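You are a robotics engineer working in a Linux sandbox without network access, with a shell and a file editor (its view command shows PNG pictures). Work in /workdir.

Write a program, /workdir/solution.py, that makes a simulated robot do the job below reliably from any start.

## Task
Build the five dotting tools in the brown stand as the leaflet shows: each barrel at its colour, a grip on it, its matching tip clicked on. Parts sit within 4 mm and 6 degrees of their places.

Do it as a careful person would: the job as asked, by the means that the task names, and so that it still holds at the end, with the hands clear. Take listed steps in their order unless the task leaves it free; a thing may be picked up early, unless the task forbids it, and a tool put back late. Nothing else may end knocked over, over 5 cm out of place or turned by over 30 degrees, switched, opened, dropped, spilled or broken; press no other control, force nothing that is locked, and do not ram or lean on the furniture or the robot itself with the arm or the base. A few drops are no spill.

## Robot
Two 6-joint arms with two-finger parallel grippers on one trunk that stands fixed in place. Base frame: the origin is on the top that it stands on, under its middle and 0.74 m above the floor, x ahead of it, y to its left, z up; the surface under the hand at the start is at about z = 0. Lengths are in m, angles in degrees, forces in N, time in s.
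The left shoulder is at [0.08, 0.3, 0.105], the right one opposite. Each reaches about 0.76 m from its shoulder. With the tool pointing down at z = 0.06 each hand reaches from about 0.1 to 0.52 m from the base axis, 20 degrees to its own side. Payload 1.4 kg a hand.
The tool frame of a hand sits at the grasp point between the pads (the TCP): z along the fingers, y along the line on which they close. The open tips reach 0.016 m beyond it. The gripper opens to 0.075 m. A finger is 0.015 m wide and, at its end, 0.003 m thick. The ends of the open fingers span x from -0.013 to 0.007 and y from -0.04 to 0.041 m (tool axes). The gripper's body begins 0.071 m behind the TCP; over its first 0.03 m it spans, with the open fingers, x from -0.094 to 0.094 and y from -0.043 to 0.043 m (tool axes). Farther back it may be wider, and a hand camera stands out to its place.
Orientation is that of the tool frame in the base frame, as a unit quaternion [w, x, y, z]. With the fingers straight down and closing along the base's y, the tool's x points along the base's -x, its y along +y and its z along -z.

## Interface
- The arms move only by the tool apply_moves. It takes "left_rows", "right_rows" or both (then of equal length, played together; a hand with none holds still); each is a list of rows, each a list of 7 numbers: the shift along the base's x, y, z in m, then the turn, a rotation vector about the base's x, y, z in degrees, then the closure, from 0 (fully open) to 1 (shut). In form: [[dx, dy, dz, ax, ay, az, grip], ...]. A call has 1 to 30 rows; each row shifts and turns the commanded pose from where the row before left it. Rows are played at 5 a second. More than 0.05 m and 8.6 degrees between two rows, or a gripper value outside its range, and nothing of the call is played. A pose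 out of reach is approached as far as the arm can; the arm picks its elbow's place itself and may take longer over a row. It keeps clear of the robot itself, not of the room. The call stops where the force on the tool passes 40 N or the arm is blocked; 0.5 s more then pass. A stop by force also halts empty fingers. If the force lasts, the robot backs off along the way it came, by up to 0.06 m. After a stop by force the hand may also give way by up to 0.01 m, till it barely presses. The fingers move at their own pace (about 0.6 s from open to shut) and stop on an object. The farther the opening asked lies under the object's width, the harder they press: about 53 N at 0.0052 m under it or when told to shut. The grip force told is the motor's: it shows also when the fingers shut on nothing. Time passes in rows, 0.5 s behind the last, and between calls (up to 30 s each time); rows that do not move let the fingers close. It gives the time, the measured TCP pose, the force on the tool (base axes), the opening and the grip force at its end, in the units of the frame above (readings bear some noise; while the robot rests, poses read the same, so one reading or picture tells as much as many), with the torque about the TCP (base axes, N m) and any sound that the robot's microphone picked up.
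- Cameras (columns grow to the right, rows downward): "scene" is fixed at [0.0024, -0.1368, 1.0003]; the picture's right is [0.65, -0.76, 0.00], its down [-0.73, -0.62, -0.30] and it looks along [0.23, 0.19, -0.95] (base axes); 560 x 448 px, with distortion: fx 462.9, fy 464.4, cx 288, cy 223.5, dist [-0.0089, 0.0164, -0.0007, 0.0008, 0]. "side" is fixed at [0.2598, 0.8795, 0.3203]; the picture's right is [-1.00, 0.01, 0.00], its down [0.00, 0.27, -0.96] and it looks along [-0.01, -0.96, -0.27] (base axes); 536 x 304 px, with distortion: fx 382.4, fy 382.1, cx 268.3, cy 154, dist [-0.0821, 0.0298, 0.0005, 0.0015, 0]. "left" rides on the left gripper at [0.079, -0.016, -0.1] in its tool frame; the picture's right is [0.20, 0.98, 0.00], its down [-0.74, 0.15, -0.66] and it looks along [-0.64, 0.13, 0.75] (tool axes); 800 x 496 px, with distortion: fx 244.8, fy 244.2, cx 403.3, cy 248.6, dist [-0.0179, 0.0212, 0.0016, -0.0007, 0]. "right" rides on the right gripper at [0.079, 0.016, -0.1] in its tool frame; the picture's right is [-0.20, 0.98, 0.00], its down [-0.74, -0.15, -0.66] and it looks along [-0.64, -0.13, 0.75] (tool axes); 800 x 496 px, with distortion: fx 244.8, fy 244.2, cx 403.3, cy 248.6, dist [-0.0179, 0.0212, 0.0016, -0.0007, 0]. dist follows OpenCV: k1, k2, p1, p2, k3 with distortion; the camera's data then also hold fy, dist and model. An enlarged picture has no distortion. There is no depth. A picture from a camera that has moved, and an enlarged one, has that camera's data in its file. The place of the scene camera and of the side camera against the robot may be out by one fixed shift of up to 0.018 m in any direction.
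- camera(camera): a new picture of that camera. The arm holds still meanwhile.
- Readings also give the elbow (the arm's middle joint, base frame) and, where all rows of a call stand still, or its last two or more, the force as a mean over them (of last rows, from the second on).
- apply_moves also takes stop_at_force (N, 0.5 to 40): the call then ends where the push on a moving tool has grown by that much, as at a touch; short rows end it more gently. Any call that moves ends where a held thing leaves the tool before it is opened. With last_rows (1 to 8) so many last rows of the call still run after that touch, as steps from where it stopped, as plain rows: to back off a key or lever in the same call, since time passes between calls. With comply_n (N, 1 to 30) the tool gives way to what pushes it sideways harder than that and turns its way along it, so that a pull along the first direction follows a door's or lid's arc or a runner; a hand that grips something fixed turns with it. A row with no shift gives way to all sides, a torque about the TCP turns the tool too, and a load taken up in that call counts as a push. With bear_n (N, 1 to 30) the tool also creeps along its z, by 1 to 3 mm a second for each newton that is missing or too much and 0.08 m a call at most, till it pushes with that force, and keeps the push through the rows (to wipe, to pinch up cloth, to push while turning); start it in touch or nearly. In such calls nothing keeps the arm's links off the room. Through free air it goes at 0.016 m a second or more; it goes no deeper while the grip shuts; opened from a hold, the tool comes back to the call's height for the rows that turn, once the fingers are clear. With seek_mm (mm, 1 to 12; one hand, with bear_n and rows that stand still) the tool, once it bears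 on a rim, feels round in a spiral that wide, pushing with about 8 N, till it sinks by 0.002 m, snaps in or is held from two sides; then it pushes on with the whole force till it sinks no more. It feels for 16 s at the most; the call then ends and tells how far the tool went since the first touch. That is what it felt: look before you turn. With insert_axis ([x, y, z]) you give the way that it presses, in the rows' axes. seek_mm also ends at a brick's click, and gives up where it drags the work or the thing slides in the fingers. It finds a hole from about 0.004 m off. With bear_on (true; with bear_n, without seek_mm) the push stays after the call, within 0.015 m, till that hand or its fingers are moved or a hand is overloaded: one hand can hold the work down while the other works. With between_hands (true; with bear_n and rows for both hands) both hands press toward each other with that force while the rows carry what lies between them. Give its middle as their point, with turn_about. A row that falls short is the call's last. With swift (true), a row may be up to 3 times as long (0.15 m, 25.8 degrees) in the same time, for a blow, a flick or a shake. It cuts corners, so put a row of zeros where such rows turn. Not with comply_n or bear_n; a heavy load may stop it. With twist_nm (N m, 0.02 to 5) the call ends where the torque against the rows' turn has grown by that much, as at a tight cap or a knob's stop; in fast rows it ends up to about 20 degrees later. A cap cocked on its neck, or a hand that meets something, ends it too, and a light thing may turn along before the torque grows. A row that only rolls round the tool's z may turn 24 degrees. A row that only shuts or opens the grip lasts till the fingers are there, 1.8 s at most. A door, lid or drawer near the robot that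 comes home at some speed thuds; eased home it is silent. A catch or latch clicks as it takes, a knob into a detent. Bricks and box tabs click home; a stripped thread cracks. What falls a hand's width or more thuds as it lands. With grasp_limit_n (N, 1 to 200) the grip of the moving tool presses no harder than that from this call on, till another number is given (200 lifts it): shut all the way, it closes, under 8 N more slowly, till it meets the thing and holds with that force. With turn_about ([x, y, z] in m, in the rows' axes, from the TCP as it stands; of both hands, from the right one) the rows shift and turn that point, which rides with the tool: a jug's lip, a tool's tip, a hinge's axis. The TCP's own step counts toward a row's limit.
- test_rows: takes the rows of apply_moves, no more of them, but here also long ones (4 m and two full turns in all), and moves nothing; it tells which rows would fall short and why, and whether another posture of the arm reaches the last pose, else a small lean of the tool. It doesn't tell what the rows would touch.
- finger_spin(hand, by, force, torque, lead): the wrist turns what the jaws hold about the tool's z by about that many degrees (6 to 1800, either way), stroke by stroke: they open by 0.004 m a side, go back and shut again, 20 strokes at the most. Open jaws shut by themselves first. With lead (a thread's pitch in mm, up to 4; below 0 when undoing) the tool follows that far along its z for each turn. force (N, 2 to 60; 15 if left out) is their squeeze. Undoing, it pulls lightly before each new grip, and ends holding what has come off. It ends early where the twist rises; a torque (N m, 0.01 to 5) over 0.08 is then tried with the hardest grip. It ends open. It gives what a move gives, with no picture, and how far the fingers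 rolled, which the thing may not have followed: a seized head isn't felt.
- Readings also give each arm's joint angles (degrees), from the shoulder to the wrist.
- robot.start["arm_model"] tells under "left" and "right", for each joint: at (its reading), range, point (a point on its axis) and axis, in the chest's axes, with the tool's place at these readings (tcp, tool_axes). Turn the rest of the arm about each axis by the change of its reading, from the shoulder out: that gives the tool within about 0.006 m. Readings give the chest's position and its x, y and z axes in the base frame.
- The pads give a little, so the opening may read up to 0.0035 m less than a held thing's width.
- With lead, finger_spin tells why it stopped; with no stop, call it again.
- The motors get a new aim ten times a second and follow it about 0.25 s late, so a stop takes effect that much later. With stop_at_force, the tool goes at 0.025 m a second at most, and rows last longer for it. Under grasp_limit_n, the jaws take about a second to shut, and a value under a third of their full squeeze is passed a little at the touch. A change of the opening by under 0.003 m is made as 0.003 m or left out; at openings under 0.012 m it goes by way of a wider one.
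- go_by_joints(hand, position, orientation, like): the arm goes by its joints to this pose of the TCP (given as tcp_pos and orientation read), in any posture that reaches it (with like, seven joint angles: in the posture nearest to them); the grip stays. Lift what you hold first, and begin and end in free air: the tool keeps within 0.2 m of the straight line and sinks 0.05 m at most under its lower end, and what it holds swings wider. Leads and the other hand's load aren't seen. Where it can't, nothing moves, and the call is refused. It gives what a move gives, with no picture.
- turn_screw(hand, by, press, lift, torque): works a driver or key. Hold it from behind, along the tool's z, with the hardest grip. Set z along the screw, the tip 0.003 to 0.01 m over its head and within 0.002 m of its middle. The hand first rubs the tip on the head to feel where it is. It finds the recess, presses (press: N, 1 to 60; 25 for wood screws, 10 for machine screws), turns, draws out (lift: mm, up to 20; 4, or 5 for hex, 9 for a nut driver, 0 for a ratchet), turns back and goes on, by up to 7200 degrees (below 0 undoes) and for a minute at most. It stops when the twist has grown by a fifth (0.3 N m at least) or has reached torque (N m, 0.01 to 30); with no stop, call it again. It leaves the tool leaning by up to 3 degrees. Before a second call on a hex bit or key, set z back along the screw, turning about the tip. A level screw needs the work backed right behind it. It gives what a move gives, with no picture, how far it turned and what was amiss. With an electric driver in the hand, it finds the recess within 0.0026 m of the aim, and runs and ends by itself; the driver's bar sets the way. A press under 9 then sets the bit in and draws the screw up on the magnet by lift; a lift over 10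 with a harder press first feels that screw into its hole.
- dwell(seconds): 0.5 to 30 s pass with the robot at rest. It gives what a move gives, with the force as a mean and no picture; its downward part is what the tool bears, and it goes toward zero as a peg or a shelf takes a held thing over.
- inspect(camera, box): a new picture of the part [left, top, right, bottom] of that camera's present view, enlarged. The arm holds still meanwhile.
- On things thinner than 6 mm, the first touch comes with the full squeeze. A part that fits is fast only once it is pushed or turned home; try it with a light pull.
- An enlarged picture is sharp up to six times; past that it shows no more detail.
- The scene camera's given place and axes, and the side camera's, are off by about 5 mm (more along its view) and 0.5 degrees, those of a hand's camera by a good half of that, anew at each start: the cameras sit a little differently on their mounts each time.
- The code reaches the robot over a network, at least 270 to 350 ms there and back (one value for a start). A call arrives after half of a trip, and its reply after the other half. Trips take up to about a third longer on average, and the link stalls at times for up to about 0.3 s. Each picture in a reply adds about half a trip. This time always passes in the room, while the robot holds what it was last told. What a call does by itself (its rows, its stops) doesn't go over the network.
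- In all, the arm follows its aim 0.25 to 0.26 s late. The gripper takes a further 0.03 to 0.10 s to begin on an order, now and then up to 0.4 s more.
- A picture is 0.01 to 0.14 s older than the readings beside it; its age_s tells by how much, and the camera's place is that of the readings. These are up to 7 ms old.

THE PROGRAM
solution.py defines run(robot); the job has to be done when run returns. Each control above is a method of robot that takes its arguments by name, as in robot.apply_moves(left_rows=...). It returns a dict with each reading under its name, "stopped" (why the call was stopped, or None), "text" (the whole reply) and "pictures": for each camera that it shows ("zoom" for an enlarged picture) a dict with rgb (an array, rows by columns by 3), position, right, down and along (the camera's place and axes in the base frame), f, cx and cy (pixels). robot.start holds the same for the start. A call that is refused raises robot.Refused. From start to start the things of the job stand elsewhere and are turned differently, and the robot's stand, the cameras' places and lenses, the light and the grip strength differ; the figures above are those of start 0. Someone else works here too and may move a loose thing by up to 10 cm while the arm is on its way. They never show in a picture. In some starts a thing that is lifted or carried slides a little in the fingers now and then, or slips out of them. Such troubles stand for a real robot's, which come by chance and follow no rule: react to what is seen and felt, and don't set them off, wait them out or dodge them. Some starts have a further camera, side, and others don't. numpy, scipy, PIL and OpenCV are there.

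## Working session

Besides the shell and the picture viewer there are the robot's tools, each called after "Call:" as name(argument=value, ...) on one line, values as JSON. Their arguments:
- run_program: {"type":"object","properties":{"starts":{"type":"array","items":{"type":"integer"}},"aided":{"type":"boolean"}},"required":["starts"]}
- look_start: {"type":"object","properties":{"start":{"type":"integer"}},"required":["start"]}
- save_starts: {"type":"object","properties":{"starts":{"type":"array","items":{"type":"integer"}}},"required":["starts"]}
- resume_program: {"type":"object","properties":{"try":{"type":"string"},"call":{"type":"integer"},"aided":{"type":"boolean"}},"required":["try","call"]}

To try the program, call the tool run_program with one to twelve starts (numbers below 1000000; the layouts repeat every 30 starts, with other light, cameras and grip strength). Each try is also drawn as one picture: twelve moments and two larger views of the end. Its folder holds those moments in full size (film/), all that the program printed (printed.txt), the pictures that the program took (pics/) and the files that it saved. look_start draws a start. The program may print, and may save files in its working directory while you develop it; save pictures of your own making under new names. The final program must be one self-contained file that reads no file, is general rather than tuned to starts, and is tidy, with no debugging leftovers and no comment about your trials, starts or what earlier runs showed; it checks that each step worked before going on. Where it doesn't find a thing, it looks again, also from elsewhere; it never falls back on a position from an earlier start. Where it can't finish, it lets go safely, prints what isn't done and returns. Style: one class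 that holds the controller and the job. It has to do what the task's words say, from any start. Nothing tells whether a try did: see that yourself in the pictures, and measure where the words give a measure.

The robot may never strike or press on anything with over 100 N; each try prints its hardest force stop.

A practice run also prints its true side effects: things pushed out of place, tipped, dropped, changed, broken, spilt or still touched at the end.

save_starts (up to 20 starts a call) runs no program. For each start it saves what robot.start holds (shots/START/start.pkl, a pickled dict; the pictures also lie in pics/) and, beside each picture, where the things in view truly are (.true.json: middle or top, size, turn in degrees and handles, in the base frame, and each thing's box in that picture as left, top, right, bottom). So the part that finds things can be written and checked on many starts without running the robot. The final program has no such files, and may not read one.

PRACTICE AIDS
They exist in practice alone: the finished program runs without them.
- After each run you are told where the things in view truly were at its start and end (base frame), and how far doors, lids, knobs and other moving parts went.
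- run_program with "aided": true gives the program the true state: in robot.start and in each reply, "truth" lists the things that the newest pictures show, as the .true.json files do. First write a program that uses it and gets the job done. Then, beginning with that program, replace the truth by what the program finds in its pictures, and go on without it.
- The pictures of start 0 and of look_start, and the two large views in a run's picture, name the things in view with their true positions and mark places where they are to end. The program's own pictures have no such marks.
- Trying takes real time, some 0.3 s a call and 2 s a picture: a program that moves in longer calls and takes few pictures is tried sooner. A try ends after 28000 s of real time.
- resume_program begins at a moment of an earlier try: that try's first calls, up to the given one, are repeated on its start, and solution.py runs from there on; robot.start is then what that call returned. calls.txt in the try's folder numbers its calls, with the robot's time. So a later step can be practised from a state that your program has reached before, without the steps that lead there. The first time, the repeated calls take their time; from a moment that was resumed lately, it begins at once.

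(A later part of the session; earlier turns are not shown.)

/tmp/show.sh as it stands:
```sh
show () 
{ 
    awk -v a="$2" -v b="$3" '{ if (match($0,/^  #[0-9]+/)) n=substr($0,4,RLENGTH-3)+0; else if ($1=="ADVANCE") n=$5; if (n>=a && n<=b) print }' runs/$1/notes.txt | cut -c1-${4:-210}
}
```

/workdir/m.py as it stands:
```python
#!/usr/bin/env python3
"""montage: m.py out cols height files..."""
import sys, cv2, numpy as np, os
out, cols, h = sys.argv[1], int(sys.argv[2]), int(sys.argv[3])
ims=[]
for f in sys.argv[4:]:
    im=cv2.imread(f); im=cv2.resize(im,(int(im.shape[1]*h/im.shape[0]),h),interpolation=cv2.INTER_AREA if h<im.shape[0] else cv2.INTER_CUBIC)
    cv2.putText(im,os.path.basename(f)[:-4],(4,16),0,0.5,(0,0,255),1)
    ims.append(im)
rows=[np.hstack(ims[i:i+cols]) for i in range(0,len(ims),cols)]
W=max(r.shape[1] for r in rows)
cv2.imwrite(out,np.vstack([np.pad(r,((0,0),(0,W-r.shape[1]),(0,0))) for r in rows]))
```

```bash
cd /workdir && . /tmp/show.sh; show 027_start53 150 260 230
```

```text
ADVANCE barrel yellow call 150
  #151 t=266.7 l n=17 d=[ -43.1 -300.8   76.9] w=[-18.2 -83.2 -52.3] g=1.00  p [256.4 159.1 162.8] dr [-31.4 -87.2 -31.3] F [0.7, 0.0, -0.5] o 0.0075 49.5   
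    fit25 pics [152, 153] ['barrel', 'stand'] support [[0.9, 1.0], [0.88, 0.99]] [-1.86 -1.54 -2.16] [ 0.17  0.47 -0.5 ] | [-0.44 -0.13  0.35] [-0.05  0.13  0.01] | [-0.73 -1.44 -2.88] [ 0.22  0.43 -0.41] 0.6s
  >> off [-1.27  2.7  50.93] tilt [-0.5  -0.35] seat [263.31 153.93  15.95] [ 0.47 -0.22] sup [[0.9, 1.0], [0.88, 0.99]] sd [0.25 0.18 0.12]
  #154 t=269.9 l n=2 d=[  2.   -2.2 -18.8] w=[-0.3  0.5  0. ] g=1.00  p [258.1 156.7 145.6] dr [-0.5  0.5 -0.2] F [-1.8, 0.5, 1.7] o 0.0075 50.2   
    fit26 pics [155, 156] ['barrel', 'stand'] support [[0.89, 1.0], [0.84, 0.98]] [0.9  0.72 0.08] [-0.06  0.01  0.07] | [ 0.36 -0.3  -0.26] [-0.09 -0.1   0.  ] | [ 0.71  1.01 -3.22] [0.21 0.48 0.12] 0.7s
  >> off [-0.65 -1.89 33.73] tilt [-0.1   0.27] seat [263.9  154.93  15.6 ] [ 0.52 -0.2 ] sup [[0.89, 1.0], [0.84, 0.98]] sd [0.25 0.17 0.11]
  #157 t=273.0 l n=1 d=[ 0.8  1.5 -1.7] w=[0.3 0.1 0. ] g=1.00  p [258.8 157.5 143.7] dr [-0.1  0.1  0.2] F [0.4, -1.0, 1.6] o 0.0075 50.0   
    fit27 pics [158, 159] ['barrel', 'stand'] support [[0.9, 1.0], [0.82, 0.98]] [ 0.35  0.34 -0.32] [ 0.04 -0.    0.03] | [ 0.2   0.28 -0.07] [ 0.18  0.06 -0.01] | [ 0.13  0.15 -3.23] [ 0.22  0.5  -0.01] 0.8s
  >> off [-0.06 -1.14 31.77] tilt [0.06 0.21] seat [264.03 155.08  15.59] [ 0.54 -0.21] sup [[0.9, 1.0], [0.82, 0.98]] sd [0.23 0.16 0.1 ]
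  #160 t=276.4 l n=3 d=[ 0.  -0.  -6.7] w=[ 0. -0.  0.] g=1.00  p [259.9 156.  140. ] dr [-0.2 -0.6 -0.2] F [-1.5, 2.9, 3.8] o 0.0075 50.1   
    fit28 pics [161, 162] ['barrel', 'stand'] support [[0.9, 1.0], [0.84, 0.98]] [-1.21 -0.49 -0.32] [ 0.08  0.1  -0.07] | [-0.71  0.66  0.54] [ 0.03  0.13 -0.01] | [ 0.13 -1.13 -3.46] [ 0.29  0.58 -0.41] 0.8s
  >> off [ 0.84 -1.24 28.81] tilt [-0.49  0.48] seat [264.45 153.98  15.42] [ 0.62 -0.28] sup [[0.9, 1.0], [0.84, 0.98]] sd [0.28 0.19 0.15]
  #163 t=281.3 l n=10 d=[0. 0. 0.] w=[0. 0. 0.] g=1.00  p [259.9 157.2 137. ] dr [0.3 0.3 0.1] F [0.9, -1.4, -0.2] o 0.0075 49.9   
    fit29 pics [164, 165] ['barrel', 'stand'] support [[0.91, 0.96], [0.85, 0.99]] [ 0.96 -0.19 -0.14] [ 0.   -0.07  0.18] | [ 0.03 -0.53 -0.5 ] [-0.04 -0.07  0.04] | [ 0.86 -0.38 -3.39] [0.28 0.57 0.06] 0.9s
  >> off [-0.46  0.28 25.2 ] tilt [-0.22  0.21] seat [265.26 153.6   15.48] [ 0.61 -0.27] sup [[0.91, 0.96], [0.85, 0.99]] sd [0.24 0.18 0.15]
  #166 t=284.9 l n=3 d=[  0.   -0.  -13.9] w=[ 0. -0.  0.] g=1.00 {'stop_at_force': 10} p [259.7 157.4 124.4] dr [-0.1 -0.1 -0.1] F [1.1, -1.2, 1.3] o 0.0075 50.2   
  #167 t=286.3 l n=3 d=[  0.   -0.  -12.5] w=[ 0. -0.  0.] g=1.00 {'stop_at_force': 10} p [260.3 156.9 111.9] dr [ 0.1  0.  -0.1] F [-0.9, 1.3, 3.1] o 0.0075 49.8   
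  #168 t=288.0 l n=3 d=[-2.2  3.2  1. ] w=[ 0. -0.  0.] g=1.00  p [257.9 159.4 114.3] dr [-0.7 -0.3 -0.3] F [3.1, -0.4, -0.3] o 0.0075 50.2   
  #169 t=289.3 l n=1 d=[0. 0. 0.] w=[0. 0. 0.] g=0.73  p [257.7 160.1 113.4] dr [ 0.6  0.  -0. ] F [0.5, -0.6, -0.4] o 0.0206 0.1   
  #170 t=291.0 l n=4 d=[-0.2  0.1 54.7] w=[0. 0. 0.] g=0.73  p [257.7 160.5 165.7] dr [0.3 0.3 0.2] F [-1.2, 0.1, -2.6] o 0.0206 0.2   
    fit30 pics [171, 172] ['barrel', 'stand'] support [[0.87, 1.0], [0.79, 0.97]] [-1.44  1.52 -0.35] [ 0.02 -0.27 -0.18] | [-2.27  1.94 -2.73] [0.21 0.72 0.22] | [-1.71  1.61 -2.74] [0.2  0.39 0.22] 0.7s
  >> off [-0.18  0.23 -0.15] tilt [ 0.33 -0.01] seat [263.47 155.17  16.06] [ 0.43 -0.19] sup [[0.87, 1.0], [0.79, 0.97]] sd [0.35 0.26 0.07]
ADVANCE barrel red call 172
TAKE left red barrel [264.65 373.25  23.98] [ 1.   -0.01 -0.01] cost 0.98 grasp pitch 73 direct
  #173 t=294.1 l n=1 d=[0. 0. 0.] w=[0. 0. 0.] g=0.73  p [257.9 160.3 166.1] dr [0. 0. 0.] F [-0.7, 1.0, -0.8] o 0.0206 0.1   
  #174 t=298.3 l n=16 d=[ 41.2 213.8 -77.9] w=[24.  87.3 34.5] g=0.73  p [298.8 372.5  88.7] dr [31.2 86.1 31.5] F [-2.8, -0.5, -0.2] o 0.0206 0.1   
  detect pic 175 whg:0.91 grt:1.00 whg:0.89 put:0.96 whg:0.96 whg:0.89 whg:0.82 yet:0.98 blt:0.87 ret:0.95 reb:0.94
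  #176 t=301.8 l n=3 d=[  1.3   2.2 -35.9] w=[-0.1  0.  -0.4] g=0.73 {'stop_at_force': 15} p [299.3 375.3  53.7] dr [-0.3  0.1 -0.2] F [0.2, -0.5, 0.1] o 0.0206 0.1   
    fit31 pics [177] ['barrel'] support [[0.94]] [-0.13  0.13  0.44] [0.   0.23 0.01] 0.2s
  #178 t=304.2 l n=3 d=[  1.   -0.4 -20.8] w=[ 0.2  0.2 -0.2] g=0.73 {'stop_at_force': 12} p [300.6 375.6  32. ] dr [ 0.4  0.1 -0.4] F [-0.7, -0.1, 1.8] o 0.0206 0.1   
  #179 t=305.5 l n=1 d=[0. 0. 0.] w=[0. 0. 0.] g=1.00  p [300.1 374.6  31.6] dr [-0.3  0.   0.2] F [0.1, -0.6, 1.5] o 0.0075 49.7   
  #180 t=307.2 l n=4 d=[-0.7 -0.2 55. ] w=[-0.  0.  0.] g=1.00  p [298.7 375.4  84.4] dr [ 0.1 -0.1 -0. ] F [0.4, -0.8, -1.4] o 0.0075 50.3   
    fit32 pics [181] ['barrel'] support [[0.92]] [ 0.27 -0.36  0.26] [0.02 0.55 0.07] 0.2s
  in hand: pitch 73.6 depth 7.7 (7.0) height 86.8 (87.0)
ADVANCE barrel red call 181
  #182 t=312.3 l n=16 d=[ -42.7 -173.1   77.3] w=[-17.  -86.3 -31.5] g=1.00  p [256.7 202.8 163.6] dr [-16.3 -89.7 -15.7] F [-0.3, -0.7, 0.7] o 0.0075 50.0   
    fit33 pics [183, 184] ['barrel', 'stand'] support [[0.86, 0.0], [0.89, 0.98]] [ 0.27 -0.27  0.86] [-0.19 -0.26 -0.04] | [0.07 0.2  0.12] [ 0.01 -0.19 -0.01] | [ 0.58 -1.63 -1.69] [-0.08  0.12 -0.16] 0.5s
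  >> off [-0.61  3.36 51.77] tilt [-0.04 -0.72] seat [264.58 199.38  16.82] [0.16 0.09] sup [[0.86, 0.0], [0.89, 0.98]] sd [0.33 0.11 0.12]
  #185 t=315.4 l n=2 d=[  0.6  -2.3 -19.7] w=[-0.7  0.  -0. ] g=1.00  p [256.7 200.9 143.8] dr [-0.4  0.1 -0. ] F [-0.7, -2.4, 1.0] o 0.0075 49.7   
    fit34 pics [186, 187] ['barrel', 'stand'] support [[0.83, 0.25], [0.85, 0.93]] [ 0.71  0.05 -0.34] [-0.   -0.42  0.07] | [ 1.51 -0.1   0.47] [-0.18 -0.45 -0.05] | [ 0.25 -2.17 -0.03] [-0.27 -0.27 -0.15] 0.5s
  >> off [ 0.38  2.99 30.99] tilt [-0.03 -0.33] seat [265.27 197.12  18.18] [-0.22  0.28] sup [[0.83, 0.25], [0.85, 0.93]] sd [0.35 0.11 0.13]
  #188 t=318.2 l n=1 d=[-0.4 -2.6  1. ] w=[-0.3  0.  -0. ] g=1.00  p [256.9 197.6 144.1] dr [-0.4  0.1 -0. ] F [0.7, 2.0, -1.4] o 0.0075 50.3   
    fit35 pics [189, 190] ['barrel', 'stand'] support [[0.82, 0.49], [0.88, 0.88]] [-0.07 -1.9  -1.64] [ 0.3  -0.1   0.03] | [-0.01 -0.33 -0.08] [0.05 0.16 0.01] | [-0.8  -2.91  0.6 ] [-0.15 -0.21 -0.21] 0.5s
  >> off [ 0.98  1.76 30.39] tilt [0.13 0.13] seat [264.78 194.26  19.  ] [-0.17  0.16] sup [[0.82, 0.49], [0.88, 0.88]] sd [0.34 0.11 0.12]
  #191 t=321.1 l n=1 d=[-1.3 -2.1  1.5] w=[ 0.1 -0.1  0. ] g=1.00  p [255.1 195.6 147.1] dr [-0.3 -0.2 -0. ] F [0.0, 1.9, -0.8] o 0.0075 50.3   
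    fit36 pics [192, 193] ['barrel', 'stand'] support [[0.87, 0.15], [0.87, 0.7]] [ 0.8  -0.5  -0.16] [-0.   -0.18  0.2 ] | [0.56 0.3  0.28] [ 0.07 -0.28 -0.01] | [-0.21 -1.84  1.64] [-0.29 -0.45  0.11] 0.6s
  >> off [ 0.62  1.52 32.97] tilt [-0.15  0.17] seat [264.51 192.35  19.81] [-0.41  0.3 ] sup [[0.87, 0.15], [0.87, 0.7]] sd [0.35 0.11 0.12]
  #194 t=323.9 l n=1 d=[-0.4 -1.9 -1. ] w=[0.2 0.2 0. ] g=1.00  p [255.2 193.7 145.7] dr [ 0.2  0.1 -0. ] F [0.6, 2.1, 1.7] o 0.0075 50.3   
    fit37 pics [195, 196] ['barrel', 'stand'] support [[0.83, 0.16], [0.89, 0.61]] [ 0.18 -0.07 -1.36] [0.11 0.01 0.25] | [-1.77  0.1  -0.72] [-0.09  0.14  0.01] | [-0.96 -0.    1.02] [-0.3  -0.28  0.23] 0.5s
  >> off [ 0.21  0.07 31.48] tilt [-0.13  0.06] seat [263.1  192.34  19.18] [-0.24  0.31] sup [[0.83, 0.16], [0.89, 0.61]] sd [0.34 0.11 0.13]
  #197 t=327.0 l n=3 d=[ 0.  -0.  -6.5] w=[ 0. -0.  0.] g=1.00  p [256.8 193.3 141. ] dr [-0.4 -0.3  0.2] F [-1.2, 0.1, 1.9] o 0.0075 50.6   
    fit38 pics [198, 199] ['barrel', 'stand'] support [[0.88, 0.53], [0.82, 0.86]] [-1.76 -2.97 -0.3 ] [ 0.11  0.2  -0.15] | [ 0.12  0.07 -0.01] [ 0.03  0.08 -0.01] | [-0.07  0.82 -1.18] [0.04 0.08 0.06] 0.6s
  >> off [ 2.55 -1.59 28.42] tilt [-0.69  0.72] seat [262.75 193.35  17.52] [ 0.12 -0.03] sup [[0.88, 0.53], [0.82, 0.86]] sd [0.5  0.14 0.17]
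  #200 t=331.6 l n=10 d=[0. 0. 0.] w=[0. 0. 0.] g=1.00  p [255.8 193.3 141.1] dr [-0.3 -0.  -0.2] F [1.8, -0.1, 1.4] o 0.0075 50.2   
    fit39 pics [201, 202] ['barrel', 'stand'] support [[0.87, 0.56], [0.8, 0.91]] [-0.69 -0.79  0.5 ] [-0.03  0.12 -0.13] | [ 0.19 -0.15  0.03] [0.07 0.13 0.01] | [-0.07 -0.29 -1.46] [ 0.11  0.09 -0.02] 0.6s
  >> off [ 1.82 -1.96 28.73] tilt [-0.59  1.01] seat [262.7  193.09  17.35] [ 0.14 -0.1 ] sup [[0.87, 0.56], [0.8, 0.91]] sd [0.44 0.12 0.16]
  #203 t=336.2 l n=10 d=[0. 0. 0.] w=[0. 0. 0.] g=1.00  p [255.6 193.3 141.2] dr [0.2 0.1 0.1] F [2.4, 1.1, 0.3] o 0.0075 49.9   
    fit40 pics [204, 205] ['barrel', 'stand'] support [[0.87, 0.52], [0.8, 0.9]] [-0.73 -0.65  0.36] [-0.04 -0.02 -0.06] | [-0.08 -0.04  0.05] [-0.04 -0.03  0.  ] | [-0.38 -0.7  -1.31] [ 0.1   0.02 -0.04] 0.6s
  >> off [ 1.77 -0.95 28.75] tilt [-0.49  0.84] seat [262.43 192.39  17.48] [ 0.06 -0.09] sup [[0.87, 0.52], [0.8, 0.9]] sd [0.43 0.12 0.16]
  #206 t=339.1 l n=1 d=[ 0.  -0.  11.4] w=[ 0. -0.  0.] g=1.00  p [255.8 193.4 150.3] dr [0.1 0.1 0.1] F [0.2, 1.4, -3.8] o 0.0075 50.5   
    fit41 pics [207, 208] ['barrel', 'stand'] support [[0.89, 0.05], [0.89, 0.97]] [1.42 4.24 0.9 ] [-0.14  0.08 -0.07] | [-0.32 -0.05  0.36] [0.05 0.1  0.01] | [ 1.67  4.26 -1.31] [0.05 0.02 0.02] 0.6s
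  >> off [-0.19 -4.96 38.3 ] tilt [-0.24  0.63] seat [264.06 196.63  17.41] [ 0.06 -0.04] sup [[0.89, 0.05], [0.89, 0.97]] sd [0.32 0.11 0.12]
  #209 t=341.9 l n=1 d=[ 0.7  4.  -6.2] w=[0.7 0.2 0. ] g=1.00  p [256.1 197.8 145.2] dr [ 0.5  0.1 -0.1] F [1.0, -1.3, -1.2] o 0.0075 49.5   
    fit42 pics [210, 211] ['barrel', 'stand'] support [[0.9, 0.17], [0.86, 0.68]] [ 1.42  1.18 -0.46] [ 0.02 -0.29  0.25] | [ 0.23  0.59 -0.2 ] [ 0.04 -0.31 -0.04] | [-0.75 -2.62  1.13] [-0.27 -0.31 -0.07] 0.5s
  >> off [ 0.68  3.26 31.  ] tilt [-0.12 -0.2 ] seat [263.59 193.84  19.34] [-0.27  0.28] sup [[0.9, 0.17], [0.86, 0.68]] sd [0.33 0.11 0.12]
  #212 t=344.6 l n=1 d=[-0.6 -3.1  1. ] w=[-0.2  0.1 -0. ] g=1.00  p [254.6 195.3 143.9] dr [ 0.4  0.1 -0.1] F [0.4, 1.2, -0.7] o 0.0075 49.9   
    fit43 pics [213, 214] ['barrel', 'stand'] support [[0.89, 0.49], [0.87, 0.65]] [ 0.37  1.78 -3.24] [ 0.47 -0.17 -0.03] | [ 0.25 -0.37 -0.02] [-0.12  0.09  0.  ] | [0.28 1.73 0.62] [-0.1  -0.04 -0.42] 0.5s
  >> off [-1.54 -0.59 29.94] tilt [-0.23 -0.35] seat [264.41 195.66  19.11] [-0.   0.1] sup [[0.89, 0.49], [0.87, 0.65]] sd [0.32 0.11 0.12]
  #215 t=347.2 l n=1 d=[2.  1.2 2.1] w=[-0.3  0.2  0. ] g=1.00  p [257.1 196.3 146.1] dr [-0.1  0.5  0.4] F [-1.0, 0.3, 0.0] o 0.0075 49.8   
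    fit44 pics [216, 217] ['barrel', 'stand'] support [[0.86, 0.07], [0.9, 0.94]] [-1.28 -2.84  1.99] [-0.32  0.22 -0.03] | [-0.54 -0.   -0.27] [-0.02 -0.    0.01] | [-0.05  0.26 -1.04] [ 0.01 -0.08  0.45] 0.5s
  >> off [ 0.29  0.03 33.28] tilt [ 0.33 -0.11] seat [263.65 195.98  17.62] [-0.04 -0.  ] sup [[0.86, 0.07], [0.9, 0.94]] sd [0.33 0.11 0.13]
  #218 t=350.3 l n=3 d=[ 0.  -0.  -8.3] w=[ 0. -0.  0.] g=1.00  p [257.7 195.6 140.9] dr [-0.6 -0.5 -0.1] F [0.7, 0.1, 3.6] o 0.0075 50.2   
    fit45 pics [219, 220] ['barrel', 'stand'] support [[0.84, 0.48], [0.86, 0.89]] [-0.76 -1.42  0.54] [-0.1  -0.03 -0.06] | [ 0.68 -0.16  0.27] [ 0.06 -0.17  0.01] | [ 0.04 -0.89 -1.32] [ 0.   -0.16  0.05] 0.5s
  >> off [ 2.37 -0.91 28.64] tilt [-0.24  0.42] seat [263.66 195.09  17.32] [-0.11  0.01] sup [[0.84, 0.48], [0.86, 0.89]] sd [0.41 0.12 0.15]
  #221 t=354.9 l n=10 d=[0. 0. 0.] w=[0. 0. 0.] g=1.00  p [257.9 195.4 141.1] dr [ 0.1 -0.  -0.1] F [1.0, 0.2, -0.9] o 0.0075 50.3   
    fit46 pics [222, 223] ['barrel', 'stand'] support [[0.86, 0.52], [0.9, 0.89]] [-0.28 -0.03  0.42] [-0.03  0.01 -0.06] | [ 0.03 -0.04 -0.03] [-0.03  0.06 -0.  ] | [ 0.08  0.08 -1.2 ] [ 0.02 -0.18 -0.02] 0.5s
  >> off [ 2.5  -1.14 28.65] tilt [-0.16  0.4 ] seat [263.78 195.18  17.47] [-0.13 -0.01] sup [[0.86, 0.52], [0.9, 0.89]] sd [0.41 0.12 0.15]
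  #224 t=359.6 l n=10 d=[0. 0. 0.] w=[0. 0. 0.] g=1.00  p [258.2 195.1 141.2] dr [-0.3 -0.1  0.1] F [1.3, -0.6, 0.3] o 0.0075 49.6   
    fit47 pics [225, 226] ['barrel', 'stand'] support [[0.88, 0.47], [0.86, 0.91]] [-0.22 -0.28  0.02] [ 0.02 -0.01 -0.07] | [0.12 0.16 0.07] [ 0.08  0.15 -0.01] | [-0.02 -0.64 -0.93] [ 0.01 -0.16 -0.1 ] 0.5s
  >> off [ 2.99 -1.01 28.59] tilt [-0.16  0.56] seat [263.91 194.53  17.73] [-0.12 -0.  ] sup [[0.88, 0.47], [0.86, 0.91]] sd [0.41 0.12 0.15]
  #227 t=362.3 l n=1 d=[ 0.  -0.  13.2] w=[ 0. -0.  0.] g=1.00  p [257.  195.5 151.2] dr [ 0.5  0.3 -0.1] F [0.4, 1.0, -1.6] o 0.0075 49.8   
    fit48 pics [228, 229] ['barrel', 'stand'] support [[0.87, 0.05], [0.91, 0.96]] [0.56 1.99 0.86] [-0.19  0.16  0.04] | [-0.89 -0.16 -0.32] [-0.06  0.09  0.02] | [ 0.3   2.13 -1.37] [-0.08 -0.07  0.14] 0.5s
  >> off [ 0.3  -2.23 38.87] tilt [0.18 0.08] seat [263.93 196.62  17.14] [-0.03  0.09] sup [[0.87, 0.05], [0.91, 0.96]] sd [0.33 0.11 0.12]
  #230 t=365.0 l n=1 d=[-0.6  2.1 -6.9] w=[ 0.1 -0.2  0. ] g=1.00  p [255.9 197.2 145.9] dr [-0.2  0.   0. ] F [0.4, -1.0, 0.6] o 0.0075 49.5   
    fit49 pics [231, 232] ['barrel', 'stand'] support [[0.87, 0.07], [0.9, 0.96]] [0.17 0.93 0.78] [-0.08  0.09 -0.05] | [-0.    0.52  0.21] [ 0.09  0.02 -0.03] | [ 0.43  1.19 -1.36] [-0.1  -0.02  0.01] 0.5s
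  >> off [-1.26 -1.5  33.79] tilt [0.19 0.14] seat [264.31 197.79  17.12] [0.02 0.11] sup [[0.87, 0.07], [0.9, 0.96]] sd [0.32 0.11 0.12]
  #233 t=367.8 l n=1 d=[ 1.   1.3 -1.8] w=[ 0.2 -0.2  0. ] g=1.00  p [257.4 200.1 142.9] dr [ 0.5 -0.1  0.1] F [-0.3, -0.7, 0.8] o 0.0075 50.0   
    fit50 pics [234, 235] ['barrel', 'stand'] support [[0.84, 0.34], [0.88, 0.95]] [ 0.7   0.55 -0.17] [ 0.02 -0.24 -0.02] | [ 1.13 -0.44  0.36] [-0.14 -0.14 -0.01] | [ 0.61 -0.88 -0.22] [-0.19 -0.3  -0.17] 0.5s
  >> off [ 0.48  2.54 30.11] tilt [ 0.27 -0.28] seat [265.34 196.86  18.11] [-0.26  0.2 ] sup [[0.84, 0.34], [0.88, 0.95]] sd [0.37 0.11 0.14]
  #236 t=370.6 l n=1 d=[-1.  -2.2  1.8] w=[-0.3 -0.2  0. ] g=1.00  p [256.9 198.1 144.3] dr [-0.1 -0.1 -0.1] F [1.1, -1.3, 0.1] o 0.0075 50.1   
    fit51 pics [237, 238] ['barrel', 'stand'] support [[0.8, 0.17], [0.84, 0.73]] [ 0.97 -0.15 -0.53] [-0.   -0.14  0.32] | [-0.23 -0.09  0.44] [-0.14 -0.33  0.01] | [-1.11 -2.29  0.88] [-0.4  -0.38  0.14] 0.5s
  >> off [ 1.4   2.62 31.24] tilt [-0.14 -0.25] seat [264.05 194.47  18.88] [-0.34  0.41] sup [[0.8, 0.17], [0.84, 0.73]] sd [0.34 0.11 0.12]
  #239 t=373.3 l n=1 d=[-1.2 -2.3  0.7] w=[-0.3  0.2 -0. ] g=1.00  p [255.4 195.4 145.9] dr [-0.7 -0.2 -0.1] F [0.8, 1.2, 0.3] o 0.0075 50.5   
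    fit52 pics [240, 241] ['barrel', 'stand'] support [[0.85, 0.18], [0.87, 0.78]] [ 0.57 -1.4   0.49] [-0.11 -0.09  0.25] | [-0.49  0.17 -0.85] [0.21 0.02 0.02] | [ 0.05 -0.36  0.66] [-0.52 -0.28  0.2 ] 0.5s
  >> off [ 0.14 -0.6  32.48] tilt [-0.45  0.1 ] seat [263.73 194.04  18.46] [-0.24  0.53] sup [[0.85, 0.18], [0.87, 0.78]] sd [0.32 0.11 0.12]
  #242 t=376.4 l n=3 d=[ 0.  -0.  -7.5] w=[ 0. -0.  0.] g=1.00  p [256.2 194.5 140.7] dr [-0.1 -0.2 -0.1] F [-0.2, 0.1, 1.1] o 0.0075 50.0   
    fit53 pics [243, 244] ['barrel', 'stand'] support [[0.85, 0.49], [0.87, 0.97]] [-1.74 -1.93 -1.01] [ 0.26  0.41 -0.28] | [-0.24  0.14  0.26] [ 0.06  0.4  -0.02] | [ 0.12  1.76 -1.94] [ 0.1  -0.07  0.09] 0.5s
  >> off [ 1.08 -3.3  29.14] tilt [-0.49  0.79] seat [263.6  196.12  16.86] [-0.03 -0.09] sup [[0.85, 0.49], [0.87, 0.97]] sd [0.43 0.12 0.16]
  #245 t=380.9 l n=10 d=[0. 0. 0.] w=[0. 0. 0.] g=1.00  p [257.1 193.8 141. ] dr [-0.2 -0.   0.1] F [0.9, -0.6, 2.1] o 0.0075 50.2   
    fit54 pics [246, 247] ['barrel', 'stand'] support [[0.89, 0.46], [0.88, 0.98]] [-0.25  0.46  0.16] [ 0.04  0.16 -0.18] | [ 0.16 -0.03 -0.26] [ 0.02  0.19 -0.01] | [ 0.14  0.23 -1.92] [ 0.14  0.04 -0.17] 0.5s
  >> off [ 1.82 -4.61 29.1 ] tilt [-0.47  1.05] seat [263.95 196.38  16.95] [ 0.08 -0.13] sup [[0.89, 0.46], [0.88, 0.98]] sd [0.41 0.12 0.15]
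  #248 t=385.4 l n=10 d=[0. 0. 0.] w=[0. 0. 0.] g=1.00  p [256.6 194.2 141.2] dr [-0.2 -0.1  0. ] F [1.2, 0.8, -0.3] o 0.0075 49.5   
    fit55 pics [249, 250] ['barrel', 'stand'] support [[0.88, 0.5], [0.91, 0.98]] [-0.25  1.94  0.07] [-0.01  0.06 -0.06] | [-0.73  0.07 -0.18] [0.04 0.13 0.01] | [-0.06  1.97 -2.05] [ 0.15  0.06 -0.05] 0.5s
  >> off [ 0.8  -6.42 29.29] tilt [-0.49  1.21] seat [263.97 198.36  16.82] [ 0.1  -0.14] sup [[0.88, 0.5], [0.91, 0.98]] sd [0.34 0.12 0.12]
  #251 t=388.2 l n=1 d=[ 0.  -0.  12.4] w=[ 0. -0.  0.] g=1.00  p [255.2 194.5 151. ] dr [ 0.5  0.3 -0.1] F [0.1, 0.3, -3.1] o 0.0075 50.3   
SETBACK 251 the barrel does not go onto the red tool
ADVANCE barrel red call 251
  #252 t=390.4 l n=6 d=[ 2.4  6.7 11. ] w=[  1.8  -0.3 -10.1] g=1.00  p [257.6 201.6 161.5] dr [ 1.3 -0.2 -9.9] F [-0.4, -0.8, -2.9] o 0.0075 50.1   
    fit56 pics [253, 254] ['barrel', 'stand'] support [[0.89, 0.0], [0.9, 0.98]] [0.27 0.13 1.13] [-0.21 -0.03 -0.04] | [ 0.93 -0.01  0.51] [ 0.03 -0.26 -0.02] | [ 0.41 -0.57 -1.64] [-0.06  0.02 -0.03] 0.5s
  >> off [ 0.19  1.13 49.79] tilt [-0.14 -0.2 ] seat [264.45 197.68  16.9 ] [0.06 0.07] sup [[0.89, 0.0], [0.9, 0.98]] sd [0.32 0.15 0.12]
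  #255 t=393.5 l n=2 d=[ -0.   -0.9 -17.7] w=[-0.2  0.1  0. ] g=1.00  p [258.1 201.3 142.2] dr [ 0.2  0.4 -0.1] F [-1.0, 0.7, -0.2] o 0.0075 49.7   
    fit57 pics [256, 257] ['barrel', 'stand'] support [[0.72, 0.36], [0.83, 0.92]] [ 1.35  2.46 -1.33] [ 0.25 -0.41 -0.04] | [ 1.13 -0.64  0.84] [-0.28 -0.18 -0.02] | [1.   0.12 0.33] [-0.14 -0.18 -0.43] 0.5s
  >> off [-0.51  0.37 29.35] tilt [ 0.27 -0.18] seat [266.25 197.76  18.74] [-0.14  0.15] sup [[0.72, 0.36], [0.83, 0.92]] sd [0.45 0.2  0.19]
  #258 t=396.3 l n=1 d=[ 0.  -0.1  2.6] w=[-0.2 -0.3  0. ] g=1.00  p [257.3 200.9 145.9] dr [-0.3 -0.3 -0.2] F [1.1, 0.1, -1.2] o 0.0075 49.7   
    fit58 pics [259, 260] ['barrel', 'stand'] support [[0.88, 0.07], [0.91, 1.0]] [-0.93 -2.57  2.56] [-0.47  0.33  0.07] | [-0.5   0.18 -0.93] [0.18 0.08 0.01] | [ 0.11  0.66 -1.89] [-0.1  -0.17  0.68] 0.5s
  >> off [-0.27 -1.   34.34] tilt [ 0.01 -0.03] seat [265.27 198.44  16.59] [-0.13  0.11] sup [[0.88, 0.07], [0.91, 1.0]] sd [0.34 0.16 0.13]
```

```bash
cd /workdir && python3 m.py v/a.png 1 380 runs/027_start53/fit026.jpg runs/027_start53/fit033.jpg runs/027_start53/fit034.jpg runs/027_start53/fit038.jpg
```

```text
(no output)
```

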